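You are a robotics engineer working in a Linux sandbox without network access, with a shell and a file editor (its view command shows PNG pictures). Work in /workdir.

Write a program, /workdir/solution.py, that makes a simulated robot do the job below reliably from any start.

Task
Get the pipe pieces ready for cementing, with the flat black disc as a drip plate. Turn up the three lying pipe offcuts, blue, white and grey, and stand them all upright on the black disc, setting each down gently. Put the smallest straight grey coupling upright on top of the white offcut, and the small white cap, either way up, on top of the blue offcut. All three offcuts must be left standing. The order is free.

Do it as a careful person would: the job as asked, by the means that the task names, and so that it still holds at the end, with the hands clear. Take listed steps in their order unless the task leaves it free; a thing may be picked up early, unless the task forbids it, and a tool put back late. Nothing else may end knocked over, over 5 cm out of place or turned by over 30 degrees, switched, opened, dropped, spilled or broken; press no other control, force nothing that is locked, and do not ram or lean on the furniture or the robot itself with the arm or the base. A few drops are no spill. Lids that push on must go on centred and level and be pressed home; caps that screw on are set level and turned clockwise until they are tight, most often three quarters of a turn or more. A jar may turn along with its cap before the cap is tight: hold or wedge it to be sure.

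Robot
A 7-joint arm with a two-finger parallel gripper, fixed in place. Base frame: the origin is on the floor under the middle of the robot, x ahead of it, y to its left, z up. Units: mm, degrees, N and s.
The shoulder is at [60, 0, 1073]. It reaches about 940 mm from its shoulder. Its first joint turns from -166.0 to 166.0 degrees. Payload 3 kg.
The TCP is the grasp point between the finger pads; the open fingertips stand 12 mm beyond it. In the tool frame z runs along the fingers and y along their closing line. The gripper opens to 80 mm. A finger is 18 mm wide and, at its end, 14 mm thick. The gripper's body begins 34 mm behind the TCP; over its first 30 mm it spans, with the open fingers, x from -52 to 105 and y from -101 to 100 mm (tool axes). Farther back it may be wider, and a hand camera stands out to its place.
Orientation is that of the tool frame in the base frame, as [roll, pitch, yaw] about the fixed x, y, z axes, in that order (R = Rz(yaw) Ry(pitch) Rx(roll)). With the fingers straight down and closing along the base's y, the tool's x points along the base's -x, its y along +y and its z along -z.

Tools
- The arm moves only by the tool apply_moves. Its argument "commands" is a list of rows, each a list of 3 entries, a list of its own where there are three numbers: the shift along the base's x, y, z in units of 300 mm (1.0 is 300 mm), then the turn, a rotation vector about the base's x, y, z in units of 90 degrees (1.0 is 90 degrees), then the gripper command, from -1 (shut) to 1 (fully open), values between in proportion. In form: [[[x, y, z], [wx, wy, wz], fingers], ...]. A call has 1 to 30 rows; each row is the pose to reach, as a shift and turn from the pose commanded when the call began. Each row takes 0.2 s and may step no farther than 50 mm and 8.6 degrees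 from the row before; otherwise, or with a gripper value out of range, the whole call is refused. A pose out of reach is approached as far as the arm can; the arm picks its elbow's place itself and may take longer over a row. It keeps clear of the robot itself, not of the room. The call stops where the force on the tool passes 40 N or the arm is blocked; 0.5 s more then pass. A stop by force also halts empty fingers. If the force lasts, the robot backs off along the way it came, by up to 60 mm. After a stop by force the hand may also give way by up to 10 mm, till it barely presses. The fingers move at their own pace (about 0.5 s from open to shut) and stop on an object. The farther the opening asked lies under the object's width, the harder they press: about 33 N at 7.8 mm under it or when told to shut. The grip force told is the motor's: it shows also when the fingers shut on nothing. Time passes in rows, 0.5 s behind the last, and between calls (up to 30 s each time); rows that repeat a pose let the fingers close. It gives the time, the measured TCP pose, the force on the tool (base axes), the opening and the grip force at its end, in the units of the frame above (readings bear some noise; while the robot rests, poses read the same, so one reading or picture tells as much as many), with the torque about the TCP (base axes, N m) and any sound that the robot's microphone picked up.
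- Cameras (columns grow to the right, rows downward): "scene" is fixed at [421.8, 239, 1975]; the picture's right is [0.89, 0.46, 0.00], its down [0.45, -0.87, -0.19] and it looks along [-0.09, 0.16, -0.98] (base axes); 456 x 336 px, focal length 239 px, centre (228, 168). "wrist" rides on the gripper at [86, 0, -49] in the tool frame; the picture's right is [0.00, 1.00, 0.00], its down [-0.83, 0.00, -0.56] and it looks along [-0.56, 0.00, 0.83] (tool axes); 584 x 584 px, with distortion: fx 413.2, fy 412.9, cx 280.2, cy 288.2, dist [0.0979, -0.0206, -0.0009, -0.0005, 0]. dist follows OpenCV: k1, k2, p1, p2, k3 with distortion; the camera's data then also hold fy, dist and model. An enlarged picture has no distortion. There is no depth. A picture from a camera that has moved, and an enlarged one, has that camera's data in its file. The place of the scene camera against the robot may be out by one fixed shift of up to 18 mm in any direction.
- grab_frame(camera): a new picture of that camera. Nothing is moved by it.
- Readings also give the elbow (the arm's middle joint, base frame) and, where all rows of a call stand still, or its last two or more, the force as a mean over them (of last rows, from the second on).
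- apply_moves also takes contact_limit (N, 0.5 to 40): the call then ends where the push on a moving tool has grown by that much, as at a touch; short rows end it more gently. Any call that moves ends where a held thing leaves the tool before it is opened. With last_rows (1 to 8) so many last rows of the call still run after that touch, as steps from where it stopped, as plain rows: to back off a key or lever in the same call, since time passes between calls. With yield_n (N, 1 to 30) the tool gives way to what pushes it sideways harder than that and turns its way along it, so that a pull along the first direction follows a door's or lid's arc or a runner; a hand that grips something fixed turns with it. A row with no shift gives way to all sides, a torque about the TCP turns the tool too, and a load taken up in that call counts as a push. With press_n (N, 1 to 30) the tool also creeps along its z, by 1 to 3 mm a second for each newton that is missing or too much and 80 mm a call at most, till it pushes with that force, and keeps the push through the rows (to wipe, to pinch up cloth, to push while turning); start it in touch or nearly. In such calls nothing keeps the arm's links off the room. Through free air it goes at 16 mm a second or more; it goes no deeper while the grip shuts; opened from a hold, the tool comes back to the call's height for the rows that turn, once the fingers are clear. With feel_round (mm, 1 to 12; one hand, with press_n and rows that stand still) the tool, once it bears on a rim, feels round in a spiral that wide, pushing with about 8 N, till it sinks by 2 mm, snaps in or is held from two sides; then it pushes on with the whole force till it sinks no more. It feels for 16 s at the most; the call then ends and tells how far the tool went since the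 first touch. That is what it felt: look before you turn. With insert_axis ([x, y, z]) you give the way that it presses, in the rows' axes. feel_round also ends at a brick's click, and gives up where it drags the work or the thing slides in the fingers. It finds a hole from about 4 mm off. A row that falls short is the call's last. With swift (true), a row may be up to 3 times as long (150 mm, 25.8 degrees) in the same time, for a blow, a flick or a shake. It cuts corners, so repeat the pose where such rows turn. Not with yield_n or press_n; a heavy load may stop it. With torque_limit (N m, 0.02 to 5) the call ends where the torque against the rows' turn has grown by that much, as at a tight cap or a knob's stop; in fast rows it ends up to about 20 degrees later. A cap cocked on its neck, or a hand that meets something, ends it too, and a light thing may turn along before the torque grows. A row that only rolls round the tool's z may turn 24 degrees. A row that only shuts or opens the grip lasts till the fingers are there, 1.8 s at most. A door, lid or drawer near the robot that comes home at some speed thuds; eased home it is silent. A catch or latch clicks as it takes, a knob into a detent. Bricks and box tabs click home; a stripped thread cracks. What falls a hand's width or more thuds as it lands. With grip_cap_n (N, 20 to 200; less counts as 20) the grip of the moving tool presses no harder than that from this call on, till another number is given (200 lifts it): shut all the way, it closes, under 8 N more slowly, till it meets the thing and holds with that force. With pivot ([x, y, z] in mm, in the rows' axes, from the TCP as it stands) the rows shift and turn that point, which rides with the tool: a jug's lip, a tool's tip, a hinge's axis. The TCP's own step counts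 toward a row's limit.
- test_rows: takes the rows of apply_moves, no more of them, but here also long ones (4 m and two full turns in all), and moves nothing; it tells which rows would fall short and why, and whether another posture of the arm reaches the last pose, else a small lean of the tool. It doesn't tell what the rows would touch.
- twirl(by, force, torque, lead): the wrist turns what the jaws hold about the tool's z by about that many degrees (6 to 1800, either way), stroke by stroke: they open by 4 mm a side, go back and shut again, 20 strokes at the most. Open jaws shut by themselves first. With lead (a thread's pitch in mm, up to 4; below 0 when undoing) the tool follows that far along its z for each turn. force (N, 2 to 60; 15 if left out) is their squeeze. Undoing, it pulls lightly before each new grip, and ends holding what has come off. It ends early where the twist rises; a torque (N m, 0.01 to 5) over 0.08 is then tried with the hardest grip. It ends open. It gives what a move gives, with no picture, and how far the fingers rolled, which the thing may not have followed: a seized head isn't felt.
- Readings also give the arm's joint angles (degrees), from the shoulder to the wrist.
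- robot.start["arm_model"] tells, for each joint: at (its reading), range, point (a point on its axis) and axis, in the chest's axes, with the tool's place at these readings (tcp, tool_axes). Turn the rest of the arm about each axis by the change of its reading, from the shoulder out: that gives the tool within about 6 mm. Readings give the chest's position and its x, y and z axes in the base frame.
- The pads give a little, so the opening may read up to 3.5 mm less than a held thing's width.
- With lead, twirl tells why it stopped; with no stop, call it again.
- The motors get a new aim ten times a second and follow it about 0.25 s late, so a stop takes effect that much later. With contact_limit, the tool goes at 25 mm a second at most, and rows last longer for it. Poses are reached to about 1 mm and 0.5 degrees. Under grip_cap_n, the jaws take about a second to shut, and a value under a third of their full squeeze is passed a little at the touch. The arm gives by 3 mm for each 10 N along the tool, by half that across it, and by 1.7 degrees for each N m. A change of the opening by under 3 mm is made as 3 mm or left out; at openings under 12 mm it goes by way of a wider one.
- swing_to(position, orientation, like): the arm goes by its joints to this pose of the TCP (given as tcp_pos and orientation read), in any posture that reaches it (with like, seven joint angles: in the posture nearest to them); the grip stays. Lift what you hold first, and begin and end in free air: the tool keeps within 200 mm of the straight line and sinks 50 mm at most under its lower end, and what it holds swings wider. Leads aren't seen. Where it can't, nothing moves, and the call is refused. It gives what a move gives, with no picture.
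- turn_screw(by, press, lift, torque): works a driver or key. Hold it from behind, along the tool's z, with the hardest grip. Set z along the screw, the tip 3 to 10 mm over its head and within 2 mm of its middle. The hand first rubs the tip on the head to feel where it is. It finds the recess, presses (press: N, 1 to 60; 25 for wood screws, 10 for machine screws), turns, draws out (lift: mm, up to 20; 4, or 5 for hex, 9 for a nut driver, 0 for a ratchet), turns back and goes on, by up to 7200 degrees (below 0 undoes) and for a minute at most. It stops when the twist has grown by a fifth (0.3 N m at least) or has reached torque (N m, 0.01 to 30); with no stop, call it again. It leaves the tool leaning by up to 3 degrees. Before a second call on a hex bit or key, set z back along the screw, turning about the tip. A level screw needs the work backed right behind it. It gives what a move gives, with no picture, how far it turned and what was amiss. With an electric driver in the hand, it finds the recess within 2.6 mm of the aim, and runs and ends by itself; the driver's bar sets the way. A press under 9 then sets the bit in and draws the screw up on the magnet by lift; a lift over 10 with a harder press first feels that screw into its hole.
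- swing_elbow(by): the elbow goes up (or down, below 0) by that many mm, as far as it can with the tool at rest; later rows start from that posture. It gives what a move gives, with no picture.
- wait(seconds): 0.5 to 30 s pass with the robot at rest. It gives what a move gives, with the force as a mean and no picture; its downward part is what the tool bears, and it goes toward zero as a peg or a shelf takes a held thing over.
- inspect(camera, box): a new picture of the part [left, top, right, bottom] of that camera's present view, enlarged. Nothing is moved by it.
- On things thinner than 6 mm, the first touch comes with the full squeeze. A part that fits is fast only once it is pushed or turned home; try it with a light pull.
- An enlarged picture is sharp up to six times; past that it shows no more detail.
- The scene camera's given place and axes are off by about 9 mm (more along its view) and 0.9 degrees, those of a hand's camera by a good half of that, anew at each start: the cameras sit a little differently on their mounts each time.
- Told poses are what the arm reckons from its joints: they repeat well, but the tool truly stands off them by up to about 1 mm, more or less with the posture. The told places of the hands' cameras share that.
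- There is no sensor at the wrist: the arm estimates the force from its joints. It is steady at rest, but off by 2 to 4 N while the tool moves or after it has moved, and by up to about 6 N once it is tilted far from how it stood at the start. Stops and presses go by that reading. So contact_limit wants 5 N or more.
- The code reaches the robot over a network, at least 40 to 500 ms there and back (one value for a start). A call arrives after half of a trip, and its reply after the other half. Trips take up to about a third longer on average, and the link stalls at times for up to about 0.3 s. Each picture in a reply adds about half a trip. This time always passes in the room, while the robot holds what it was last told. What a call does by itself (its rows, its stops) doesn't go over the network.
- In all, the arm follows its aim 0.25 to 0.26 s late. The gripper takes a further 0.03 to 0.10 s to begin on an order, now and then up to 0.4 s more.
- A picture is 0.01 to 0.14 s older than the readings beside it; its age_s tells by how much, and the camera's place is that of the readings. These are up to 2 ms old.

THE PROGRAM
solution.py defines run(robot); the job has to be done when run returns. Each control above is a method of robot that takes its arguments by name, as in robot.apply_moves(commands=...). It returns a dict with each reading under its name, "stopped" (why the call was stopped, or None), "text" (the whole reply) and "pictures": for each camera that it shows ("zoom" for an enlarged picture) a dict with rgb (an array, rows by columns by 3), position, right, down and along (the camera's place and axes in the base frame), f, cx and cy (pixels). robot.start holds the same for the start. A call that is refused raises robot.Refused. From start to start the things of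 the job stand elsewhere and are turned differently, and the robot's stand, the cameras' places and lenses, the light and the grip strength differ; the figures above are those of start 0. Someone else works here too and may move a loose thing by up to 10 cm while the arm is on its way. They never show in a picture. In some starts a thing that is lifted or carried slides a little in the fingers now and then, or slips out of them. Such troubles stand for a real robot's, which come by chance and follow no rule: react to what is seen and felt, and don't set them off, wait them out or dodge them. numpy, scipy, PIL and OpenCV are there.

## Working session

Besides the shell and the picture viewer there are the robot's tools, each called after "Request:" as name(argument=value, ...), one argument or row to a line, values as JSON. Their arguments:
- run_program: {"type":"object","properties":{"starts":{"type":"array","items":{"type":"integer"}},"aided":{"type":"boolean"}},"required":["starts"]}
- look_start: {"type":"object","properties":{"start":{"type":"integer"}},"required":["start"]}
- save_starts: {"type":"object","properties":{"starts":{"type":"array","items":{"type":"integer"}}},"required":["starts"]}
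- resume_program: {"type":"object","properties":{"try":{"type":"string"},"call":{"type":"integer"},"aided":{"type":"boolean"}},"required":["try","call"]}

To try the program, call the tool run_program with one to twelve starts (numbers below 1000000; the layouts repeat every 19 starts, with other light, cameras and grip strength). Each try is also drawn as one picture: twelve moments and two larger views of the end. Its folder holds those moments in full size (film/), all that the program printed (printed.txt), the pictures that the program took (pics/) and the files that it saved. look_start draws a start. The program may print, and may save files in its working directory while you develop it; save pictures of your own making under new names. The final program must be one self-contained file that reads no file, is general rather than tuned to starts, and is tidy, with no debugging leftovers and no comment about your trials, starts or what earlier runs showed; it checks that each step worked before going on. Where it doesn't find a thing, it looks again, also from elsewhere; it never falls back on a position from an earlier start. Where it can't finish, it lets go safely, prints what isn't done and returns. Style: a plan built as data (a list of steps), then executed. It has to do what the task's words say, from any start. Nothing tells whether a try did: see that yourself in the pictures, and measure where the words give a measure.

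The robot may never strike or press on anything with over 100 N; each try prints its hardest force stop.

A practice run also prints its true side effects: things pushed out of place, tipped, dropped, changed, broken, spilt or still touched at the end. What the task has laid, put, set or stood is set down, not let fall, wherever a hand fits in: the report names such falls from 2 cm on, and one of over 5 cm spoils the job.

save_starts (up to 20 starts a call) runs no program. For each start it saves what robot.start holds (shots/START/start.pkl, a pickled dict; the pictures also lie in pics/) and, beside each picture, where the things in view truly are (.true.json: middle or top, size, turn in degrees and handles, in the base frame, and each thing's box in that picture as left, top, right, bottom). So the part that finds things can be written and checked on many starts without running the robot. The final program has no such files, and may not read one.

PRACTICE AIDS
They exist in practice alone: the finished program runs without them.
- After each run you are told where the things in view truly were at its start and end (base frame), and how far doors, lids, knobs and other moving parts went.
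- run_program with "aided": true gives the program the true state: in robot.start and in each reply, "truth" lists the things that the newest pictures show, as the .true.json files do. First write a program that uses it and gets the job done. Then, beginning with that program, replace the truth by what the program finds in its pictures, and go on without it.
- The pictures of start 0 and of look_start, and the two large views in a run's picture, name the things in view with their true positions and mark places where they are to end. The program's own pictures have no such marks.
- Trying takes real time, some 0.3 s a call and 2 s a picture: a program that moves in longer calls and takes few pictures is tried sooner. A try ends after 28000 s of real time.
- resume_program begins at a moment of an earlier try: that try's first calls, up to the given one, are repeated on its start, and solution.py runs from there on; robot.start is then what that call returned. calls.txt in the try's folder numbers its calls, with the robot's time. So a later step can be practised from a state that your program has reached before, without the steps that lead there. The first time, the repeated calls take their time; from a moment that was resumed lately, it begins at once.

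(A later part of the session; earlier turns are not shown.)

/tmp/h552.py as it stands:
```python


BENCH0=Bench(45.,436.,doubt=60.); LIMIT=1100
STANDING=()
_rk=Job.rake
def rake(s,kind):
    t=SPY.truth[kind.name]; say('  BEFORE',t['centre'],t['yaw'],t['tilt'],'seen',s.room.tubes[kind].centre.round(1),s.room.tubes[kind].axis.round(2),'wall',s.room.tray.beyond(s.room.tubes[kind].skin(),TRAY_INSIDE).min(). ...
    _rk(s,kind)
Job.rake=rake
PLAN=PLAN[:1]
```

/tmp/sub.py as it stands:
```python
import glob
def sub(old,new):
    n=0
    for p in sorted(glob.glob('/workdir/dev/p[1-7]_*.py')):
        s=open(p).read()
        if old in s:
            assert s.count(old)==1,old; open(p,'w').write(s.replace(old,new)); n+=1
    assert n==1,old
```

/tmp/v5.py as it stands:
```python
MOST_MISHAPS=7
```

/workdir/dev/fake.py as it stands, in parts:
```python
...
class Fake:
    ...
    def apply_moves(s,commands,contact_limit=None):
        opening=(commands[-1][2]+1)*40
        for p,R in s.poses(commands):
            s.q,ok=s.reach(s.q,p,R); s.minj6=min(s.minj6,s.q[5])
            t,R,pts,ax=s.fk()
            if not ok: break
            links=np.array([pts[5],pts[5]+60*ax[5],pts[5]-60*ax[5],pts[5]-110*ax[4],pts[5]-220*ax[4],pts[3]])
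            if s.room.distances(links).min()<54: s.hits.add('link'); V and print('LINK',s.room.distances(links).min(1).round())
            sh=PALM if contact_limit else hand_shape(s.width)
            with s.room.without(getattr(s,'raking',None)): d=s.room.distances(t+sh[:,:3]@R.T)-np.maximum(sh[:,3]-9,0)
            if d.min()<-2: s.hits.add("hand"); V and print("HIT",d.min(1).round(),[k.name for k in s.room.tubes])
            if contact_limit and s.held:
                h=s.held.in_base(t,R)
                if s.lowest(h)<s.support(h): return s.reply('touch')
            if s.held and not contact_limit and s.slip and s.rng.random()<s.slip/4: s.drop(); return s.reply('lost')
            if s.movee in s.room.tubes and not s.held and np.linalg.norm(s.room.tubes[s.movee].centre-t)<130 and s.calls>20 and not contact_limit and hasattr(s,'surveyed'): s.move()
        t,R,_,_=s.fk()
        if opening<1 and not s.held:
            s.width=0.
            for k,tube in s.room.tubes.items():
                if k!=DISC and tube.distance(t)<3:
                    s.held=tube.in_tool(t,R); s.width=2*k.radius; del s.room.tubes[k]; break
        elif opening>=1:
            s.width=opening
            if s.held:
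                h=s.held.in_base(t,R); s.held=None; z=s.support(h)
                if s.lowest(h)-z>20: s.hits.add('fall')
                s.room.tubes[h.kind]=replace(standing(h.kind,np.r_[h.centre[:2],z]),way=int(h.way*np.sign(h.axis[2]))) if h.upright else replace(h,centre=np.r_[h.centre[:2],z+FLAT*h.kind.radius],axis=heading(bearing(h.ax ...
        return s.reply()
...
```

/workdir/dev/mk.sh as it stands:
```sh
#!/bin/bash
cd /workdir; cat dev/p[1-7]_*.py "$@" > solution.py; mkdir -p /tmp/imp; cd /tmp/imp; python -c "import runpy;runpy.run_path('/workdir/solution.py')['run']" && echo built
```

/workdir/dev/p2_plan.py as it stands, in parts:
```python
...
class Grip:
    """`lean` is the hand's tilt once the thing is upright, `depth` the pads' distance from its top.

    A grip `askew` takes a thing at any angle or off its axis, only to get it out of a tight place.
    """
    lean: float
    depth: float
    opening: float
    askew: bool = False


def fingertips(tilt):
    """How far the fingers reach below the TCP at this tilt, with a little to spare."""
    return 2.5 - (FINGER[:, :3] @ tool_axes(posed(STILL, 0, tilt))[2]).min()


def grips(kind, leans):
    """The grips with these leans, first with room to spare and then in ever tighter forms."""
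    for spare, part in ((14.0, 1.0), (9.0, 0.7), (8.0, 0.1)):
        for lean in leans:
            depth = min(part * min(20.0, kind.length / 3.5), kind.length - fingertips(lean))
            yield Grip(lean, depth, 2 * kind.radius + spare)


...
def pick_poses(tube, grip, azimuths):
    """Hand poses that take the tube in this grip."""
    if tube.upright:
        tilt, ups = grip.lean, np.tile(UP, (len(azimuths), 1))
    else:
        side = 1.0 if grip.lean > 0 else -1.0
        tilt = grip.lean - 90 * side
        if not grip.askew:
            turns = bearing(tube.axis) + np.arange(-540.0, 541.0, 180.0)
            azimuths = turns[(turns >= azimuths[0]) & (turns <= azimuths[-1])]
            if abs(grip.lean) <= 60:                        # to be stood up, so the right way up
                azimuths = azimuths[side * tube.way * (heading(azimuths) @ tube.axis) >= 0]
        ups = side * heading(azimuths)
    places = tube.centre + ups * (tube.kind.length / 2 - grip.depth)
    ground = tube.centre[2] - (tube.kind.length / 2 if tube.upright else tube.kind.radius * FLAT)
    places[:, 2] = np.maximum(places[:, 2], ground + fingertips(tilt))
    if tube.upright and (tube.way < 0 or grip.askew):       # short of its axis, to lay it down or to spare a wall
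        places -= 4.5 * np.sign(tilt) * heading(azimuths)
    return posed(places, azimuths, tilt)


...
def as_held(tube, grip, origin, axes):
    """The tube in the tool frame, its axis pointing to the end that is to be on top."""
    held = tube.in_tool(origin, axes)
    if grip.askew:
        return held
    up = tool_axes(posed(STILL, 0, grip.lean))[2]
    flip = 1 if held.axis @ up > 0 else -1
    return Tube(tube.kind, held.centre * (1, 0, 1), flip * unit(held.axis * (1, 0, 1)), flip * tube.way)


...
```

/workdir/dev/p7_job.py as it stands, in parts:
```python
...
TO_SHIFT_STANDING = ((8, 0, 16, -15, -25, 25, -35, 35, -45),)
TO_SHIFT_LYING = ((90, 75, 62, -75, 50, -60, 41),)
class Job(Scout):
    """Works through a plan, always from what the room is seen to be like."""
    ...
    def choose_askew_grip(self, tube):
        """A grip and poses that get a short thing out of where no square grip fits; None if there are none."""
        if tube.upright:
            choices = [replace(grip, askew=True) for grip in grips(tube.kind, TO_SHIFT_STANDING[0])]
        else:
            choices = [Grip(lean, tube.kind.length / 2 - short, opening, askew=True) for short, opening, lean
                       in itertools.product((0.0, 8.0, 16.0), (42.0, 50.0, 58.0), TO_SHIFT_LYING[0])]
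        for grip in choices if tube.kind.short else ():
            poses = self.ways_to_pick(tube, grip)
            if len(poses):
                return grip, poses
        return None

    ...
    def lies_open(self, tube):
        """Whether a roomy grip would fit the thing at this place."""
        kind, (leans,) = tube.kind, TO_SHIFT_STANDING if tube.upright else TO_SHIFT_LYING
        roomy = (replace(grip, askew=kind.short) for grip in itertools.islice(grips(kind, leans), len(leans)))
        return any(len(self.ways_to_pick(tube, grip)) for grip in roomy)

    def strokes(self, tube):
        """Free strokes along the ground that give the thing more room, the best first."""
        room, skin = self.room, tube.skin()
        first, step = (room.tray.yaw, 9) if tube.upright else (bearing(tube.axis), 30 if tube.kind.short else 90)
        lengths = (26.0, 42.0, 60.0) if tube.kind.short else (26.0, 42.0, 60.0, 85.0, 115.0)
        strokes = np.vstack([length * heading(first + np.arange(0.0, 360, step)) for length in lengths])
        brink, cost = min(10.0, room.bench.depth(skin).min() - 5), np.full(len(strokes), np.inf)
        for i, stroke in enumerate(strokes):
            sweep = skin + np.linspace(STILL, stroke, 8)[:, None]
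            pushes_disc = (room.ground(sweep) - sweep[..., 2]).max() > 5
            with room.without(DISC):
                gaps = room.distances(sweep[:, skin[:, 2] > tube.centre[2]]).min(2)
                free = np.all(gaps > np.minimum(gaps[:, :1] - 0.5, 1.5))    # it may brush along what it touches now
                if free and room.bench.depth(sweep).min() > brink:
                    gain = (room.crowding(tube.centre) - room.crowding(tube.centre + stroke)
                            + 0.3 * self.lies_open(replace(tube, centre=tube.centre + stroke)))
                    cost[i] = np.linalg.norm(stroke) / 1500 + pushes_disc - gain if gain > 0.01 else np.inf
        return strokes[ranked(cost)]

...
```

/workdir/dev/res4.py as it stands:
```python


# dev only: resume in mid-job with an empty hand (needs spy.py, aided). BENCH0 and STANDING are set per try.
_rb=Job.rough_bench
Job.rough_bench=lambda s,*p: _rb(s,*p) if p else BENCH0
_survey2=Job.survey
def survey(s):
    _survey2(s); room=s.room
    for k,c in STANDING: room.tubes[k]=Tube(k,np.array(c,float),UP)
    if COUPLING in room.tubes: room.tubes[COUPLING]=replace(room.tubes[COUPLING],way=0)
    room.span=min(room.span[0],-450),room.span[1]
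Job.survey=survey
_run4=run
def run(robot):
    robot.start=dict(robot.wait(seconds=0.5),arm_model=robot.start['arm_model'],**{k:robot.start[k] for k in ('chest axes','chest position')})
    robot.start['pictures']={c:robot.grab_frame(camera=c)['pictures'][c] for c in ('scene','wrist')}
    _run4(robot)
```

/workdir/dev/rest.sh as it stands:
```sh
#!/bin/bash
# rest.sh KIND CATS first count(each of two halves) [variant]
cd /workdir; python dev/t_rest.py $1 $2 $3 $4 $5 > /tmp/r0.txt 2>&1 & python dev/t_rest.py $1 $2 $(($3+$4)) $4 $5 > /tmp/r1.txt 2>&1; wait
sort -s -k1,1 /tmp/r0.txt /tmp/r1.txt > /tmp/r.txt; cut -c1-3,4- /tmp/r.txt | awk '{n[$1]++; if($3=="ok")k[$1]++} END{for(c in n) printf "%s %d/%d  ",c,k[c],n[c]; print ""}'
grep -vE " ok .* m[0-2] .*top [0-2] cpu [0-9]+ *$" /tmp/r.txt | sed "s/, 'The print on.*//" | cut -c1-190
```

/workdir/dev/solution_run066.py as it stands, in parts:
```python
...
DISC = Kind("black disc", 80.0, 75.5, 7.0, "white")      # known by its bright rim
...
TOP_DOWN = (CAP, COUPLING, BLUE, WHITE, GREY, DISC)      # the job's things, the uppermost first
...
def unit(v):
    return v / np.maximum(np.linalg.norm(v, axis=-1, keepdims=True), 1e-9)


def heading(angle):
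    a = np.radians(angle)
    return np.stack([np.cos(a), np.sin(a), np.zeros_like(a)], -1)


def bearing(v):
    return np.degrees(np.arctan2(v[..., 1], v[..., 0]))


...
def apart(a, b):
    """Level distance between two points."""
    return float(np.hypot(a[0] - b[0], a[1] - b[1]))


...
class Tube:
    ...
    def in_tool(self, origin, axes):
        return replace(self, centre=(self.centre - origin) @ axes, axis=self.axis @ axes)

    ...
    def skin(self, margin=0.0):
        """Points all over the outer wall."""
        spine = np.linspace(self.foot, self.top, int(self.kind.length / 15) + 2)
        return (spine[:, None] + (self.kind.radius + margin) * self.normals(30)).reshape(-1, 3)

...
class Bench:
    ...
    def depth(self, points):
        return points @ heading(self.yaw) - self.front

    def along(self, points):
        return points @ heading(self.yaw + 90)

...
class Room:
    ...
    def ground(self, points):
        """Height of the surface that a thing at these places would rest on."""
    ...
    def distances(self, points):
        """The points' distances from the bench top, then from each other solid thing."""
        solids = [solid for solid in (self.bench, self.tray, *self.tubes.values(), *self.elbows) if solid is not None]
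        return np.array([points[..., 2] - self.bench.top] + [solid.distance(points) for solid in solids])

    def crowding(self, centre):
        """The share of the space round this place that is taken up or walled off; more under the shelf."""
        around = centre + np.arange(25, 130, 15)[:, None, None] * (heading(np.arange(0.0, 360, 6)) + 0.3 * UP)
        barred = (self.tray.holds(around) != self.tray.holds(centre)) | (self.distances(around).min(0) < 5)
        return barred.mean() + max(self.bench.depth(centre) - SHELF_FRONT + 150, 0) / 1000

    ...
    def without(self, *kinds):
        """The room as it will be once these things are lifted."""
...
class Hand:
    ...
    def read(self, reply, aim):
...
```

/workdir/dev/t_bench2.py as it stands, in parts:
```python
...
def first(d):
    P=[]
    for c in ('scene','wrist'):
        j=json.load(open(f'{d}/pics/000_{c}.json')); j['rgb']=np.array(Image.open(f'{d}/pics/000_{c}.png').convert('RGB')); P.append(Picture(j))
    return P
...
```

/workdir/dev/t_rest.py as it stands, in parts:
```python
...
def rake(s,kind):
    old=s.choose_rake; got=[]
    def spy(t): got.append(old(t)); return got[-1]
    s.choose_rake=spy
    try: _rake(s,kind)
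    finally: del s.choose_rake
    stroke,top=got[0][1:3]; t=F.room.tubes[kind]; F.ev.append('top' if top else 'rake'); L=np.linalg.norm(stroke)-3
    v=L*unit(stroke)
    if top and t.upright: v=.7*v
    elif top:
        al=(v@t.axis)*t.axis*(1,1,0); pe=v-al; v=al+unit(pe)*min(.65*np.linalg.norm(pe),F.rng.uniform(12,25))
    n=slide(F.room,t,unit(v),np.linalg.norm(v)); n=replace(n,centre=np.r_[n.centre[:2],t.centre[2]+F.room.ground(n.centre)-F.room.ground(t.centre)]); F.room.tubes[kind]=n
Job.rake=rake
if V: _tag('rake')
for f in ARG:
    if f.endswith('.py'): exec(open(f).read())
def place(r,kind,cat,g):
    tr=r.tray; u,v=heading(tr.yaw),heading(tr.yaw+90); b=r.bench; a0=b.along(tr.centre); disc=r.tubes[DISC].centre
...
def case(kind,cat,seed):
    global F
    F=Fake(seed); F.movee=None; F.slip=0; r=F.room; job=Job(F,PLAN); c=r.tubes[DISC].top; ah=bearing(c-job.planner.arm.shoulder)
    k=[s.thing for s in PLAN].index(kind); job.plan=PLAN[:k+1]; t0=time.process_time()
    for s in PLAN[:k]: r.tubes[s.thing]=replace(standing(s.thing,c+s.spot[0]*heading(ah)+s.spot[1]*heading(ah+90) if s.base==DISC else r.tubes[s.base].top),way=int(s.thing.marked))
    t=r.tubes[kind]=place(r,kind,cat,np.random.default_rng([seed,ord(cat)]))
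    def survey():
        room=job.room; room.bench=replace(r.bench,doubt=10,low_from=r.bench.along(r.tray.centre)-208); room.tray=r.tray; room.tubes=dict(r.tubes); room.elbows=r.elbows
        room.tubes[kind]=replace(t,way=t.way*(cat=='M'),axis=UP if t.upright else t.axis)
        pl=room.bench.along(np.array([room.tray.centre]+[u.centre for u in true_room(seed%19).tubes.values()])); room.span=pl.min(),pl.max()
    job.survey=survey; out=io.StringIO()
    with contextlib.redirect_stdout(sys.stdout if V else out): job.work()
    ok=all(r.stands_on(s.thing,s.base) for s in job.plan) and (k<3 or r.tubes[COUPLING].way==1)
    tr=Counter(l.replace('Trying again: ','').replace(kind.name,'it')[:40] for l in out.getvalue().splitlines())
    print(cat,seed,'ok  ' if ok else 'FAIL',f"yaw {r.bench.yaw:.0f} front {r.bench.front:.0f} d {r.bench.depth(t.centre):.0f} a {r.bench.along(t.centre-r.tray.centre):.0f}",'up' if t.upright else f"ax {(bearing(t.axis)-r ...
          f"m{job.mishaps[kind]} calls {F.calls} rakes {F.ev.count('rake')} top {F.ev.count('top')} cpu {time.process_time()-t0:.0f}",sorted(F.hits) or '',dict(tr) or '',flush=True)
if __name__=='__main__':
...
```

```bash
tail -n +36 /tmp/bash_jobs.1000/b4468497cc5f/stdout; cat /tmp/bash_jobs.1000/b4468497cc5f/stderr
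```

```text
[581. 512. 903.  50.   0.   0.] [ 34. -29.   0.] (True, 80.0)
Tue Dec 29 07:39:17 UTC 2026
A 9/9  B 8/9  with 0/1  C 8/9  stroke,top=got[0][1:3]; 0/1  Traceback 0/1  KeyError: 0/1  ~~~~~~~~~~~~^^^^^^ 0/1  F 9/9  ~~~~^^^^^^^^^^^^^^^^^^^^^^^ 0/1  G 7/8  ~~~~~~~~^^ 0/1  File 0/7  try: 0/1  
                                                               ~~~~~~~~^^
                              ~~~~~~~~~~~~^^^^^^
         ~~~~^^^^^^^^^^^^^^^^^^^^^^^
    stroke,top=got[0][1:3]; t=F.room.tubes[kind]; F.ev.append('top' if top else 'rake'); L=np.linalg.norm(stroke)-3
    try: case(eval(ARG[0]),cat,seed)
    with contextlib.redirect_stdout(sys.stdout if V else out): job.work()
  File "/workdir/dev/t_rest.py", line 68, in <module>
  File "/workdir/dev/t_rest.py", line 60, in case
  File "<string>", line 439, in work
  File "<string>", line 417, in attempt
  File "<string>", line 388, in do
  File "<string>", line 223, in take
  File "/workdir/dev/t_rest.py", line 22, in rake
B 0 ok   yaw 45 front 436 d 406 a -225 ax 19 m0 calls 82 rakes 0 top 3 cpu 16  
B 1 FAIL yaw 45 front 436 d 400 a -228 ax 167 m7 calls 1243 rakes 20 top 22 cpu 222  {"the it is still out of the fingers' reac": 7}
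B 4 ok   yaw 45 front 386 d 413 a -233 ax 10 m1 calls 152 rakes 1 top 3 cpu 35  
B 6 ok   yaw 45 front 386 d 440 a -216 ax 164 m1 calls 145 rakes 1 top 3 cpu 32  
B 8 ok   yaw 45 front 436 d 442 a -221 ax 176 m1 calls 139 rakes 1 top 3 cpu 28  
C 1 ok   yaw 45 front 436 d 518 a -486 ax 65 m0 calls 124 rakes 1 top 3 cpu 24  
C 5 FAIL yaw 45 front 386 d 531 a -317 ax 93 m7 calls 23 rakes 0 top 0 cpu 21  {'found no way to take the it.': 7}
C 6 ok   yaw 45 front 386 d 445 a -432 ax 97 m3 calls 405 rakes 11 top 7 cpu 87  {"the it is still out of the fingers' reac": 3}
F 3 ok   yaw 45 front 386 d 359 a -724 ax 103 m3 calls 70 rakes 0 top 0 cpu 86  {'the arm fell short of a pose.': 2, 'found no clear way.': 1}
F 7 ok   yaw 0 front 436 d 429 a -417 ax 63 m3 calls 57 rakes 0 top 0 cpu 31  {'the arm fell short of a pose.': 2}
G 3 FAIL yaw 45 front 386 d 30 a -129 ax 30 m7 calls 26 rakes 0 top 0 cpu 12  {'found no way to take the it.': 7}
G 5 ok   yaw 45 front 386 d 24 a -269 ax 155 m2 calls 62 rakes 0 top 0 cpu 10  {'found no way to take the it.': 1}
KeyError: Kind(name='grey offcut', radius=16.0, bore=13.5, length=80.0, colour='grey', marked=False, chamfer=0.0)
Traceback (most recent call last):
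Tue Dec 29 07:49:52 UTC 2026
```

```bash
cd /workdir && sed -i 's/if opening<1 and not s.held:/if opening<1 and getattr(s,"raking",None): s.width=0.\n        elif opening<1 and not s.held:/' dev/fake.py && cat > /tmp/tr.py <<'E'
MOST_MISHAPS=3
_cr=Job.choose_rake
def cr(s,t):
    b=s.room.bench; r=_cr(s,t)
    print('   at d',round(b.depth(t.centre)),'a',round(b.along(t.centre-s.room.tray.centre)),'ax',round((bearing(t.axis)-b.yaw)%180),'stroke',round(r[1]@heading(b.yaw)),round(r[1]@heading(b.yaw+90)),r[2:],r[0][0][3:].round(),'crowd',round(s.room.crowding(t.centre),2),file=sys.stderr); return r
Job.choose_rake=cr
E
(python dev/t_rest.py GREY B 1 1 /tmp/tr.py > /tmp/a.txt 2>&1 &  python dev/t_rest.py GREY C 6 1 /tmp/tr.py > /tmp/b.txt 2>&1; wait); cat /tmp/a.txt /tmp/b.txt
```

```text
   at d 400 a -228 ax 167 stroke -10 -44 (True, 0.0) [-58. -50.   0.] crowd 0.4
   at d 397 a -244 ax 167 stroke -10 -44 (True, 0.0) [122.  30. -20.] crowd 0.36
   at d 393 a -261 ax 167 stroke -7 -28 (True, 80.0) [32. 10.  8.] crowd 0.32
   at d 389 a -277 ax 167 stroke -14 -61 (False, 0.0) [122.  20. -20.] crowd 0.29
   at d 388 a -282 ax 167 stroke -14 -61 (True, 80.0) [32. 10.  0.] crowd 0.28
   at d 388 a -282 ax 167 stroke -14 -61 (False, 80.0) [32. 10.  8.] crowd 0.28
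   at d 388 a -282 ax 167 stroke -14 -61 (True, 80.0) [32. 10.  0.] crowd 0.28
   at d 388 a -282 ax 167 stroke -14 -61 (False, 80.0) [32. 10.  8.] crowd 0.28
   at d 388 a -282 ax 167 stroke -14 -61 (True, 80.0) [32. 10.  0.] crowd 0.28
   at d 388 a -282 ax 167 stroke -14 -61 (False, 80.0) [32. 10.  8.] crowd 0.28
   at d 388 a -282 ax 167 stroke -14 -61 (True, 80.0) [32. 10.  0.] crowd 0.28
   at d 388 a -282 ax 167 stroke -14 -61 (False, 80.0) [32. 10.  8.] crowd 0.28
   at d 388 a -282 ax 167 stroke -14 -61 (True, 80.0) [32. 10.  0.] crowd 0.28
   at d 388 a -282 ax 167 stroke -14 -61 (False, 80.0) [32. 10.  8.] crowd 0.28
   at d 388 a -282 ax 167 stroke -14 -61 (True, 80.0) [32. 10.  0.] crowd 0.28
   at d 388 a -282 ax 167 stroke -14 -61 (False, 80.0) [32. 10.  8.] crowd 0.28
   at d 388 a -282 ax 167 stroke -14 -61 (True, 80.0) [32. 10.  0.] crowd 0.28
   at d 388 a -282 ax 167 stroke -14 -61 (False, 80.0) [32. 10.  8.] crowd 0.28
B 1 FAIL yaw 45 front 436 d 400 a -228 ax 167 m3 calls 526 rakes 8 top 10 cpu 117  {"the it is still out of the fingers' reac": 3}
   at d 445 a -432 ax 97 stroke -45 -6 (False, 80.0) [142. -40.  -8.] crowd 0.34
   at d 406 a -437 ax 97 stroke 4 -29 (False, 0.0) [52. 20.  0.] crowd 0.26
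   at d 410 a -463 ax 97 stroke 4 -29 (False, 0.0) [52. 20.  0.] crowd 0.26
   at d 413 a -489 ax 97 stroke -4 29 (False, 0.0) [-38.   0.  20.] crowd 0.26
   at d 410 a -463 ax 97 stroke 4 -29 (True, 80.0) [52. 20.  0.] crowd 0.26
   at d 413 a -489 ax 97 stroke -4 29 (True, 80.0) [52. 20. -0.] crowd 0.26
   at d 410 a -464 ax 97 stroke -11 87 (False, 0.0) [-38.   0.  20.] crowd 0.26
   at d 399 a -379 ax 97 stroke 11 -87 (False, 0.0) [142.   0. -20.] crowd 0.25
   at d 410 a -464 ax 97 stroke -11 87 (True, 80.0) [52. 20. -0.] crowd 0.26
   at d 399 a -379 ax 97 stroke 11 -87 (True, 80.0) [52. 20.  0.] crowd 0.25
   at d 410 a -464 ax 97 stroke -117 -15 (False, 80.0) [142. -50.  -0.] crowd 0.26
   at d 410 a -464 ax 97 stroke -117 -15 (True, 80.0) [-38.   0.   8.] crowd 0.26
   at d 410 a -464 ax 97 stroke 4 -29 (False, 0.0) [52. 20.  0.] crowd 0.26
   at d 413 a -489 ax 97 stroke 4 -29 (False, 0.0) [52. 20.  0.] crowd 0.26
   at d 416 a -515 ax 97 stroke -4 29 (False, 0.0) [-38.   0.  20.] crowd 0.27
   at d 413 a -489 ax 97 stroke 4 -29 (True, 80.0) [52. 20.  0.] crowd 0.26
   at d 416 a -515 ax 97 stroke -4 29 (True, 80.0) [52. 20. -0.] crowd 0.27
   at d 413 a -490 ax 97 stroke 29 4 (False, 0.0) [187. -20.   0.] crowd 0.26
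C 6 FAIL yaw 45 front 386 d 445 a -432 ax 97 m3 calls 371 rakes 11 top 7 cpu 88  {"the it is still out of the fingers' reac": 3}
```

```bash
cd /workdir && mkdir -p dev/old10 && cp dev/p[1-7]_*.py dev/old10/ && python - <<'E'
import os
os.chdir('/workdir')
exec(open('/tmp/sub.py').read())
sub('''    A grip `askew` takes a thing at any angle or off its axis, only to get it out of a tight place.
    """
    lean: float
    depth: float
    opening: float
    askew: bool = False
''','''    A grip `askew` takes a thing at any angle or off its axis, only to get it out of a tight place.
    `lift` keeps the fingertips that much higher over the ground.
    """
    lean: float
    depth: float
    opening: float
    askew: bool = False
    lift: float = 0.0
''')
sub('''np.maximum(places[:, 2], ground + fingertips(tilt))''','''np.maximum(places[:, 2], ground + grip.lift + fingertips(tilt))''')
sub('''    if grip.askew:
        return held
''','''    if grip.askew and tube.kind.short:                      # a long thing turns square as the fingers close
        return held
''')
sub('''        """A grip and poses that get a short thing out of where no square grip fits; None if there are none."""
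        if tube.upright:
            choices = [replace(grip, askew=True) for grip in grips(tube.kind, TO_SHIFT_STANDING[0])]
        else:
            choices = [Grip(lean, tube.kind.length / 2 - short, opening, askew=True) for short, opening, lean
                       in itertools.product((0.0, 8.0, 16.0), (42.0, 50.0, 58.0), TO_SHIFT_LYING[0])]
        for grip in choices if tube.kind.short else ():
''','''        """A grip and poses that get the thing out of where no square grip fits; None if there are none."""
        if tube.upright:
            choices = [replace(grip, askew=True) for grip in grips(tube.kind, TO_SHIFT_STANDING[0]) if tube.kind.short]
        else:
            choices = [Grip(lean, tube.kind.length / 2 - short, opening, askew=True) for short, opening, lean
                       in itertools.product((0.0, 8.0, 16.0), (42.0, 50.0, 58.0), TO_SHIFT_LYING[0])]
        if self.room.ground(tube.skin(25.0)).max() >= self.room.bench.top + DISC.length:    # over the disc's rim
            choices += [replace(grip, lift=DISC.length) for grip in choices]
        for grip in choices:
''')
sub('''            pushes_disc = (room.ground(sweep) - sweep[..., 2]).max() > 5
            with room.without(DISC):
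                gaps = room.distances(sweep[:, skin[:, 2] > tube.centre[2]]).min(2)
                free = np.all(gaps > np.minimum(gaps[:, :1] - 0.5, 1.5))    # it may brush along what it touches now
                if free and room.bench.depth(sweep).min() > brink:
                    gain = (room.crowding(tube.centre) - room.crowding(tube.centre + stroke)
                            + 0.3 * self.lies_open(replace(tube, centre=tube.centre + stroke)))
                    cost[i] = np.linalg.norm(stroke) / 1500 + pushes_disc - gain if gain > 0.01 else np.inf
''','''            pushes_disc = (room.ground(sweep) - sweep[..., 2]).max() > 5
            with room.without(DISC if pushes_disc else None):
                gaps = room.distances(sweep[:, skin[:, 2] > tube.centre[2]]).min(2)
                free = np.all(gaps > np.minimum(gaps[:, :1] - 0.5, 1.5))    # it may brush along what it touches now
                if free and room.bench.depth(sweep).min() > brink:
                    gain = (room.crowding(tube.centre) - room.crowding(tube.centre + stroke)
                            + 0.3 * self.lies_open(replace(tube, centre=tube.centre + stroke)))
                    cost[i] = np.linalg.norm(stroke) / 1500 + pushes_disc - gain if gain > 0.01 else np.inf
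''')
E
(python dev/t_rest.py GREY B 1 1 /tmp/tr.py > /tmp/a.txt 2>&1 &  python dev/t_rest.py GREY C 6 1 /tmp/tr.py > /tmp/b.txt 2>&1; wait); cat /tmp/a.txt /tmp/b.txt
```

```text
   at d 400 a -228 ax 167 stroke -10 -44 (True, 0.0) [-58. -50.   0.] crowd 0.4
   at d 397 a -244 ax 167 stroke -10 -44 (True, 0.0) [122.  30. -20.] crowd 0.36
   at d 393 a -261 ax 167 stroke -7 -28 (True, 80.0) [32. 10.  8.] crowd 0.32
   at d 389 a -277 ax 167 stroke -14 -61 (False, 0.0) [122.  20. -20.] crowd 0.29
   at d 388 a -282 ax 167 stroke -14 -61 (True, 80.0) [32. 10.  0.] crowd 0.28
   at d 388 a -282 ax 167 stroke -14 -61 (False, 80.0) [32. 10.  8.] crowd 0.28
   at d 388 a -282 ax 167 stroke -14 -61 (True, 80.0) [32. 10.  0.] crowd 0.28
   at d 388 a -282 ax 167 stroke -14 -61 (False, 80.0) [32. 10.  8.] crowd 0.28
   at d 388 a -282 ax 167 stroke -14 -61 (True, 80.0) [32. 10.  0.] crowd 0.28
   at d 388 a -282 ax 167 stroke -14 -61 (False, 80.0) [32. 10.  8.] crowd 0.28
   at d 388 a -282 ax 167 stroke -14 -61 (True, 80.0) [32. 10.  0.] crowd 0.28
   at d 388 a -282 ax 167 stroke -14 -61 (False, 80.0) [32. 10.  8.] crowd 0.28
   at d 388 a -282 ax 167 stroke -14 -61 (True, 80.0) [32. 10.  0.] crowd 0.28
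   at d 388 a -282 ax 167 stroke -14 -61 (False, 80.0) [32. 10.  8.] crowd 0.28
   at d 388 a -282 ax 167 stroke -14 -61 (True, 80.0) [32. 10.  0.] crowd 0.28
   at d 388 a -282 ax 167 stroke -14 -61 (False, 80.0) [32. 10.  8.] crowd 0.28
   at d 388 a -282 ax 167 stroke -14 -61 (True, 80.0) [32. 10.  0.] crowd 0.28
   at d 388 a -282 ax 167 stroke -14 -61 (False, 80.0) [32. 10.  8.] crowd 0.28
B 1 FAIL yaw 45 front 436 d 400 a -228 ax 167 m3 calls 526 rakes 8 top 10 cpu 206  {"the it is still out of the fingers' reac": 3}
C 6 ok   yaw 45 front 386 d 445 a -432 ax 97 m0 calls 69 rakes 0 top 0 cpu 11 ['hand'] 
```

```bash
cd /workdir && python dev/t_rest.py GREY C 6 1 /tmp/tr.py -v 2>&1 | head -40 | cut -c1-200
```

```text
> find grey offcut
     [ 336.  402. 1262.] [ 0. -0.  0.] [ 53 -12   2 104   0  88  55] 80 
     [ 724.  310. 1014.] [ 0.  0. -0.] [ 30  31 -14  88  47  59  85] 80 
     [724. 310. 999.] [-91. -34.   0.] [ 30  32 -13  88  48  58  84] 80 
     [773. 359. 999.] [-91. -34.   0.] [ 29  46 -12  67  47  63  91] 80 
     [773. 359. 999.] [-91. -34.   0.] [ 29  46 -12  67  47  63  91] 80 
> choose_grip grey offcut grey offcut
  GRIP (Grip(lean=62, depth=40.0, opening=58.0, askew=True, lift=0.0), array([774., 402., 877., 172., -28.,   0.]))
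> pick grey offcut
     [773. 359. 999.] [-91. -34.   0.] [ 29  46 -12  67  47  63  91] 58 
     [ 659.  264. 1055.] [-91. -34.   0.] [ 22  38  -8  64  26 103  39] 58 
     [ 545.  170. 1110.] [-25. -33.   0.] [ 27  12  -4  95  -8 102 -18] 58 
     [ 545.  170. 1125.] [ 41. -31.   0.] [ 27  12  -4  93  -9 105 -18] 58 
     [ 620.  263. 1037.] [ 41. -31.   0.] [ 30  19   3  99 -30  74 -61] 58 
     [694. 357. 950.] [106. -30.   0.] [  22   31   10   99  -42   34 -110] 58 
     [694. 357. 935.] [172. -28.  -0.] [  22   32   10   99  -43   33 -109] 58 
     [743. 406. 935.] [172. -28.  -0.] [  25   44   11   79  -40   41 -114] 58 
     [743. 406. 935.] [172. -28.  -0.] [  25   44   11   79  -40   41 -114] 58 
     [752. 405. 917.] [172. -28.  -0.] [  25   47   10   77  -40   40 -114] 58 
     [774. 402. 877.] [172. -28.  -0.] [  25   54   10   70  -40   39 -115] 58 
     [774. 402. 877.] [172. -28.  -0.] [  25   54   10   70  -40   39 -115] 32 
     [762. 404. 899.] [172. -28.  -0.] [  25   50   10   74  -40   40 -114] 32 
     [705. 354. 983.] [172. -28.  -0.] [  20   30   12   97  -39   37 -114] 32 
     [ 666.  261. 1051.] [172. -28.  -0.] [ 30  11  -2 116 -75  39 -73] 32 
     [816. 118. 944.] [158. -53.  -0.] [ 14  43   0  78 -33  55 -90] 32 
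     [832. 124. 930.] [122. -28.  -0.] [ 14  48   0  71 -32  56 -91] 32 
     [832. 124. 890.] [122. -28.  -0.] [ 14  51  -1  71 -33  53 -89] 32 
     [832. 124. 877.] [122. -28.  -0.] [ 14  52  -1  71 -33  52 -88] 32 touch
     [832. 124. 877.] [122. -28.  -0.] [ 14  52  -1  71 -33  52 -88] 45 
HIT [  4.  86. 320. 655. 576. 657. 237.  42. 189.  74.  -3. 447. 441. 544.
 539. 481. 482.] ['middle coupling', 'large coupling', 'smallest coupling', 'white offcut', 'blue offcut', 'white cap', 'black disc', 'grey offcut']
HIT [  7.  82. 313. 647. 569. 649. 230.  50. 187.  67.  -7. 440. 434. 536.
 532. 474. 475.] ['middle coupling', 'large coupling', 'smallest coupling', 'white offcut', 'blue offcut', 'white cap', 'black disc', 'grey offcut']
HIT [ 13.  76. 302. 636. 557. 638. 220.  64. 185.  58.  -8. 429. 423. 525.
 520. 464. 466.] ['middle coupling', 'large coupling', 'smallest coupling', 'white offcut', 'blue offcut', 'white cap', 'black disc', 'grey offcut']
HIT [ 16.  72. 294. 629. 550. 630. 213.  73. 183.  53.  -5. 422. 416. 517.
 513. 457. 459.] ['middle coupling', 'large coupling', 'smallest coupling', 'white offcut', 'blue offcut', 'white cap', 'black disc', 'grey offcut']
     [808. 162. 893.] [122. -28.  -0.] [ 18  48  -1  76 -34  54 -85] 45 
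> find grey offcut
     [ 797.  149. 1052.] [122. -28.  -0.] [  14   28    2   89  -38   47 -106] 45 
```

```bash
cd /workdir && python - <<'E'
import os
os.chdir('/workdir')
s=open('dev/fake.py').read()
s=s.replace("s.held=tube.in_tool(t,R); s.width=2*k.radius;","h=tube.in_tool(t,R); s.held=h if k.short else replace(h,centre=h.centre*(1,0,1),axis=unit(h.axis*(1,0,1))); s.width=2*k.radius;")
open('dev/fake.py','w').write(s)
exec(open('/tmp/sub.py').read())
sub('''            pushes_disc = (room.ground(sweep) - sweep[..., 2]).max() > 5
            with room.without(DISC if pushes_disc else None):
''','''            shoved = [DISC] if (room.ground(sweep) - sweep[..., 2]).max() > 5 else []
            with room.without(*shoved):
''')
sub('''/ 1500 + pushes_disc - gain''','''/ 1500 + len(shoved) - gain''')
sub('''        """Free strokes along the ground that give the thing more room, the best first."""''','''        """Free strokes along the ground that give the thing more room, the best first; the disc is shoved last."""''')
E
dev/mk.sh dev/spy.py dev/res4.py /tmp/h552.py
```

```text
built
```

Request:
resume_program(
  try="068_start552",
  call=177,
  aided=true,
)

```text
start 552: the program ran to its end; ended at 630 s after 135 calls; force stops 0; side effects: none; picture: runs/074_start552/film.png
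truly, at the start (base frame, mm): pipe offcut middle [438.0, 354.0, 875.0], turned -45.0 degrees; reactor disc middle [617.0, 482.0, 863.0], turned 40.0 degrees; pipe coupling middle [163.0, 729.0, 884.0], turned -136.0 degrees; pipe offcut middle [566.0, 240.0, 875.0], turned -45.0 degrees; pipe offcut middle [668.0, 103.0, 875.0], turned -45.0 degrees; end cap middle [518.0, 403.0, 868.0], turned -21.0 degrees
truly, at the end (base frame, mm): reactor disc middle [636.0, 475.0, 863.0], turned 42.0 degrees; pipe coupling middle [163.0, 729.0, 884.0], turned -136.0 degrees; pipe offcut middle [658.0, 495.0, 907.0], turned -68.0 degrees; pipe offcut middle [668.0, 103.0, 875.0], turned -45.0 degrees; end cap middle [518.0, 403.0, 868.0], turned -21.0 degrees; cable gland middle [689.0, 619.0, 1219.0], turned 168.0 degrees; small parts bin middle [689.0, 619.0, 1230.0], turned -135.0 degrees; flare nut middle [767.0, 541.0, 1214.0], turned 101.0 degrees; small parts bin middle [767.0, 541.0, 1230.0], turned -135.0 degrees; thread tape middle [845.0, 463.0, 1212.0], turned -19.0 degrees; small parts bin middle [845.0, 463.0, 1230.0], turned -135.0 degrees; thread tape middle [534.0, 774.0, 1182.0], turned 169.0 degrees; small parts bin middle [534.0, 774.0, 1200.0], turned -135.0 degrees; pipe elbow middle [382.0, 659.0, 883.0], turned -122.0 degrees; flare nut middle [456.0, 852.0, 1184.0], turned -155.0 degrees; parts tray middle [283.0, 665.0, 915.0], turned -132.0 degrees
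robot time 629.7 pictures 24
```

```bash
cd /workdir && d=$(ls -d runs/*_start552 | tail -1); echo $d; grep "BEFORE\|RAKE\|TRUTH\|TROUBLE\|GRIP\|stopped\|BLOCKER" $d/moves.txt | cut -c1-190; grep -A22 "> .* pick grey" $d/moves.txt | head -34 | cut -c1-150
```

```text
runs/074_start552
  GRIP (Grip(lean=-75, depth=40.0, opening=50.0, askew=True, lift=7.0), array([546., 509., 883.,  84.,  15.,   0.]))
  TRUTH moved black disc [630.0, 477.0, 863.0] -> [636.0, 475.0, 863.0] 0
  TRUTH moved grey offcut [546.0, 510.0, 875.0] -> [546.0, 514.0, 876.0] 90
     535.6 21 [591.5, 234.8, 883.3] [-179.8, 14.9, -96.2] [0.5, 1.1, 0.5] 30.0 [3, 20, 19, 126, 14, 29, -75] stopped in row 10: the force on the tool changed by as much as was asked; the com
  GRIP (Grip(lean=42, depth=20.0, opening=46.0, askew=False, lift=0.0), array([596., 258., 877.,  83., -48.,   0.]))
     589.2 29 [660.5, 493.2, 927.7] [179.8, 41.6, -50.3] [0.8, -0.8, -1.3] 31.4 [20, 62, 22, 50, 23, 77, -105] stopped in row 18: the force on the tool changed by as much as was asked; the c
> 495.3 pick grey offcut
     500.1 2 [502.8, 497.1, 1052.9] [-179.8, -34.0, 16.6] [0.7, -0.4, -1.2] 49.9 [27, 12, 24, 115, -46, 32, -113]  
     503.9 12 [524.8, 502.8, 1000.3] [-179.9, -9.5, -39.6] [-0.4, -0.4, -1.0] 49.9 [32, 29, 22, 90, -22, 64, -79]  
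     507.1 12 [546.3, 509.3, 949.1] [180.0, 15.2, -96.3] [-0.4, 0.2, -2.6] 49.9 [27, 30, 20, 100, 0, 39, -40]  
  PIC 13 pick grey offcut
  SIGHT grey offcut loose YES s=0.67 e=0.66 sh=1.00 col=True shift=[0.5 0.9 0. ] err [ 0.6 -0.   0.2] tilt 90/90
     510.9 4 [545.8, 509.9, 927.9] [180.0, 15.1, -96.2] [-2.8, 0.7, 1.0] 49.9 [28, 32, 20, 100, -1, 37, -40]  
     512.4 3 [547.2, 509.9, 929.3] [180.0, 15.1, -96.2] [-1.4, 0.2, 0.1] 49.9 [28, 32, 20, 100, -1, 37, -40]  
     515.3 10 [546.7, 509.5, 883.3] [179.7, 14.8, -96.3] [0.3, 0.4, -0.3] 49.9 [28, 37, 19, 100, -2, 33, -40]  
  TRUTH moved black disc [630.0, 477.0, 863.0] -> [636.0, 475.0, 863.0] 0
  TRUTH moved grey offcut [546.0, 510.0, 875.0] -> [546.0, 514.0, 876.0] 90
     517.3 2 [546.7, 510.0, 883.7] [179.7, 14.8, -96.3] [1.0, 0.4, -0.4] 30.5 [28, 37, 19, 100, -2, 33, -40]  
     519.0 4 [546.8, 509.7, 908.7] [-179.8, 14.9, -96.2] [-1.5, 0.1, -2.0] 30.5 [28, 34, 19, 100, -2, 35, -40]  
> 519.0 let_go
     522.5 3 [546.5, 509.9, 923.0] [-179.8, 14.9, -96.2] [0.4, -0.6, -2.8] 30.5 [28, 33, 19, 100, -2, 37, -40]  
     526.2 14 [591.2, 234.4, 951.8] [-179.8, 14.9, -96.2] [-0.9, 1.3, -1.8] 30.2 [0, 12, 22, 125, 14, 37, -73]  
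     527.7 3 [591.0, 234.7, 935.6] [-179.8, 14.9, -96.2] [1.0, -0.4, -1.2] 30.2 [0, 14, 22, 125, 14, 35, -74]  
     532.8 21 [591.6, 234.6, 896.1] [-179.8, 14.9, -96.2] [-1.5, 0.8, -2.0] 30.2 [3, 19, 19, 126, 14, 30, -75]  
     535.6 21 [591.5, 234.8, 883.3] [-179.8, 14.9, -96.2] [0.5, 1.1, 0.5] 30.0 [3, 20, 19, 126, 14, 29, -75] stopped in row 10: the force on the tool 
     537.1 2 [591.6, 234.9, 883.3] [-179.8, 14.9, -96.2] [0.8, 1.1, -0.5] 43.2 [3, 20, 19, 126, 14, 29, -75]  
     539.0 5 [591.2, 234.8, 933.4] [-179.8, 14.9, -96.2] [1.6, 1.6, -2.8] 43.2 [3, 14, 20, 125, 15, 35, -74]  
> 539.0 find grey offcut
     542.8 10 [595.8, 277.2, 1052.4] [180.0, -33.8, -96.3] [-0.3, -1.0, -1.9] 43.2 [25, 25, 13, 87, -29, 94, -41]  
--
> 545.6 pick grey offcut
     548.1 2 [595.8, 277.2, 1052.3] [180.0, -33.8, -96.3] [-0.3, -1.1, -1.9] 46.1 [25, 25, 13, 87, -29, 94, -41]  
     550.6 6 [596.3, 258.3, 942.4] [-179.9, -48.0, -96.6] [2.3, -1.3, 0.6] 46.1 [29, 37, 10, 87, -37, 95, -34]  
  PIC 15 pick grey offcut
  SIGHT grey offcut loose YES s=0.74 e=0.70 sh=1.00 col=True shift=[ 0.  -0.8  0. ] err [-0.1 -1.9  0.2] tilt 90/90
     554.4 4 [596.5, 257.0, 922.8] [-180.0, -47.9, -96.6] [0.1, -2.1, 0.9] 46.1 [29, 38, 10, 88, -38, 94, -34]  
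     557.3 10 [596.5, 256.9, 877.1] [179.6, -48.3, -96.3] [1.1, -0.8, 1.1] 46.1 [29, 43, 9, 87, -38, 91, -32]  
     558.7 2 [596.5, 256.9, 877.2] [179.6, -48.3, -96.3] [1.0, -0.7, 1.1] 31.7 [29, 43, 9, 87, -38, 91, -32]  
     560.4 4 [596.0, 257.0, 901.3] [-179.9, -47.9, -96.6] [-0.9, -1.8, -0.5] 31.7 [29, 40, 10, 88, -38, 92, -32]  
> 560.4 set_down black disc
```

```bash
cd /workdir && python - <<'E'
s=open('/workdir/dev/t_rest.py').read()
s=s.replace("; F.room.tubes[kind]=n\n","""; F.room.tubes[kind]=n
    r=F.room; rest=(t.centre+v-n.centre)*(1,1,0); dc=r.tubes[DISC].centre
    if np.linalg.norm(rest)>2 and apart(n.centre,dc)>70 and np.linalg.norm((n.skin()-dc)[:,:2],axis=1).min()<77.5:
        F.ev.append('shove')
        for k in [kind,DISC]+[k for k in TOP_DOWN if k not in (kind,DISC) and apart(r.tubes[k].centre,dc)<70]: r.tubes[k]=replace(r.tubes[k],centre=r.tubes[k].centre+.4*rest)
""")
s=s.replace("cpu {time.process_time()-t0:.0f}\",sorted","cpu {time.process_time()-t0:.0f}\",'shoved %d'%apart(c,r.tubes[DISC].centre) if 'shove' in F.ev else '',sorted")
open('/workdir/dev/t_rest.py','w').write(s)
E
(for a in "GREY ABCFG" "BLUE ABCFG" "COUPLING ABCEFG" "CAP ABCFG"; do echo "== $a"; dev/rest.sh $a 0 5 /tmp/v5.py; done) > /tmp/reg1.txt 2>&1; cat /tmp/reg1.txt
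```

```text
Still running in the background as job /tmp/bash_jobs.1000/316acdbd9dcd (pid 17731).
```

```bash
cat /tmp/reg1.txt
```

```text
== GREY ABCFG
A 10/10  B 10/10  C 9/10  F 10/10  G 9/10  
B 1 ok   yaw 45 front 436 d 400 a -228 ax 167 m1 calls 160 rakes 1 top 3 cpu 46 shoved 21  {'the black disc has moved.': 1}
B 6 ok   yaw 45 front 386 d 440 a -216 ax 164 m1 calls 145 rakes 1 top 3 cpu 33   
B 8 ok   yaw 45 front 436 d 442 a -221 ax 176 m1 calls 139 rakes 1 top 3 cpu 39   
B 9 ok   yaw 45 front 386 d 433 a -237 ax 127 m1 calls 125 rakes 1 top 2 cpu 33  ['hand'] 
C 1 ok   yaw 45 front 436 d 518 a -486 ax 65 m0 calls 122 rakes 0 top 3 cpu 25   
C 5 FAIL yaw 45 front 386 d 531 a -317 ax 93 m7 calls 23 rakes 0 top 0 cpu 29   {'found no way to take the it.': 7}
F 3 ok   yaw 45 front 386 d 359 a -724 ax 103 m3 calls 70 rakes 0 top 0 cpu 87   {'the arm fell short of a pose.': 2, 'found no clear way.': 1}
F 7 ok   yaw 0 front 436 d 429 a -417 ax 63 m3 calls 57 rakes 0 top 0 cpu 29   {'the arm fell short of a pose.': 2}
G 3 FAIL yaw 45 front 386 d 30 a -129 ax 30 m7 calls 26 rakes 0 top 0 cpu 26   {'found no way to take the it.': 7}
== BLUE ABCFG
A 10/10  B 8/10  C 9/10  F 10/10  G 10/10  <string>:46: 0/2  
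<string>:46: UserWarning: Gimbal lock detected. Setting third angle to zero since it is not possible to uniquely determine all angles.
<string>:46: UserWarning: Gimbal lock detected. Setting third angle to zero since it is not possible to uniquely determine all angles.
B 1 FAIL yaw 45 front 436 d 403 a -253 ax 167 m7 calls 21 rakes 0 top 0 cpu 32   {'found no way to take the it.': 7}
B 2 FAIL yaw 0 front 386 d 433 a -246 ax 148 m7 calls 22 rakes 0 top 0 cpu 33   {'found no way to take the it.': 7}
C 1 ok   yaw 45 front 436 d 508 a -486 ax 65 m0 calls 119 rakes 0 top 3 cpu 24   
C 2 ok   yaw 0 front 386 d 518 a -543 ax 104 m0 calls 128 rakes 0 top 3 cpu 31   
C 5 FAIL yaw 45 front 386 d 530 a -317 ax 93 m7 calls 21 rakes 0 top 0 cpu 28   {'found no way to take the it.': 7}
== COUPLING ABCEFG
```

```bash
tail -n +20 /tmp/reg1.txt
```

```text
C 5 FAIL yaw 45 front 386 d 530 a -317 ax 93 m7 calls 21 rakes 0 top 0 cpu 28   {'found no way to take the it.': 7}
== COUPLING ABCEFG
A 10/10  B 10/10  C 5/10  E 10/10  F 10/10  G 10/10  
A 7 ok   yaw 0 front 436 d 356 a -217 ax 39 m0 calls 60 rakes 0 top 0 cpu 7  ['hand'] 
B 4 ok   yaw 45 front 386 d 405 a -214 up m3 calls 150 rakes 1 top 0 cpu 46   {'found no clear way.': 2}
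B 6 ok   yaw 45 front 386 d 421 a -208 ax 81 m6 calls 151 rakes 0 top 1 cpu 131  ['hand'] {'the it was not found.': 1, 'found no clear way.': 2}
B 7 ok   yaw 0 front 436 d 436 a -234 ax 38 m1 calls 175 rakes 0 top 1 cpu 31  ['hand'] 
C 1 FAIL yaw 45 front 436 d 533 a -486 ax 96 m7 calls 35 rakes 0 top 0 cpu 49   {'found no way to take the it.': 7
C 3 FAIL yaw 45 front 386 d 533 a -472 ax 99 m7 calls 19 rakes 0 top 0 cpu 48   {'found no way to take the it.': 7
C 4 FAIL yaw 45 front 386 d 528 a -641 up m7 calls 19 rakes 0 top 0 cpu 126   {'found no way to take the it.': 7
C 5 FAIL yaw 45 front 386 d 527 a -317 ax 121 m7 calls 19 rakes 0 top 0 cpu 46   {'found no way to take the it.': 7
C 6 ok   yaw 45 front 386 d 445 a -432 ax 110 m2 calls 231 rakes 0 top 0 cpu 40  ['hand'] {'found no clear way.': 2}
C 9 FAIL yaw 45 front 386 d 536 a -641 up m7 calls 19 rakes 0 top 0 cpu 115   {'found no way to take the it.': 7
E 5 ok   yaw 45 front 386 d 229 a 175 ax 28 m0 calls 87 rakes 0 top 1 cpu 14  ['hand'] 
F 9 ok   yaw 45 front 386 d 383 a -644 ax 161 m6 calls 254 rakes 0 top 0 cpu 47   {'found no clear way.': 4}
G 3 ok   yaw 45 front 386 d 30 a -129 up m3 calls 81 rakes 1 top 0 cpu 34   {'found no clear way.': 2}
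G 8 ok   yaw 45 front 436 d 17 a -135 ax 167 m3 calls 138 rakes 0 top 0 cpu 24   
== CAP ABCFG
```

```bash
sed -n '/== CAP/,$p' /tmp/reg1.txt; pgrep -af t_rest
```

```text
== CAP ABCFG
```

```bash
sleep 200; sed -n '/== CAP/,$p' /tmp/reg1.txt; cat /tmp/r0.txt /tmp/r1.txt | cut -c1-150 | grep -v "m0"; pgrep -af t_rest
```

```text
== CAP ABCFG
B 0 FAIL yaw 45 front 436 d 412 a -194 up m7 calls 20 rakes 0 top 0 cpu 164   {'found no way to take the it.': 7}
C 0 FAIL yaw 45 front 436 d 455 a -579 up m7 calls 16 rakes 0 top 0 cpu 242   {'found no way to take the it.': 7}
B 1 FAIL yaw 45 front 436 d 398 a -207 up m7 calls 16 rakes 0 top 0 cpu 178   {'found no way to take the it.': 7}
C 1 FAIL yaw 45 front 436 d 533 a -486 up m7 calls 21 rakes 0 top 0 cpu 115   {'found no way to take the it.': 7}
F 1 ok   yaw 45 front 436 d 358 a -274 up m5 calls 326 rakes 0 top 0 cpu 60  ['hand'] {'the fingers did not close on the it.': 4}
C 5 FAIL yaw 45 front 386 d 533 a -317 up m7 calls 17 rakes 0 top 0 cpu 132   {'found no way to take the it.': 7}
B 6 FAIL yaw 45 front 386 d 410 a -203 up m7 calls 19 rakes 0 top 0 cpu 198   {'found no way to take the it.': 7}
A 7 ok   yaw 0 front 436 d 355 a -211 up m1 calls 224 rakes 2 top 1 cpu 109   {'found no clear way.': 1}
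B 7 ok   yaw 0 front 436 d 429 a -225 up m2 calls 170 rakes 0 top 0 cpu 27   {'found no clear way.': 2}
C 7 FAIL yaw 0 front 436 d 532 a -267 up m7 calls 16 rakes 0 top 0 cpu 127   {'found no way to take the it.': 7}
F 7 ok   yaw 0 front 436 d 386 a -396 up m1 calls 55 rakes 0 top 0 cpu 5   
F 8 FAIL yaw 45 front 436 d 265 a -607 up m7 calls 211 rakes 0 top 0 cpu 34  ['hand'] {'the fingers did not close on the it.': 6}
C 9 FAIL yaw 45 front 386 d 533 a -641 up m7 calls 22 rakes 0 top 0 cpu 119   {'found no way to take the it.': 7}
F 9 FAIL yaw 45 front 386 d 376 a -647 up m7 calls 222 rakes 0 top 0 cpu 40  ['hand'] {'found no clear way.': 2, 'the fingers did not close on the it.
```

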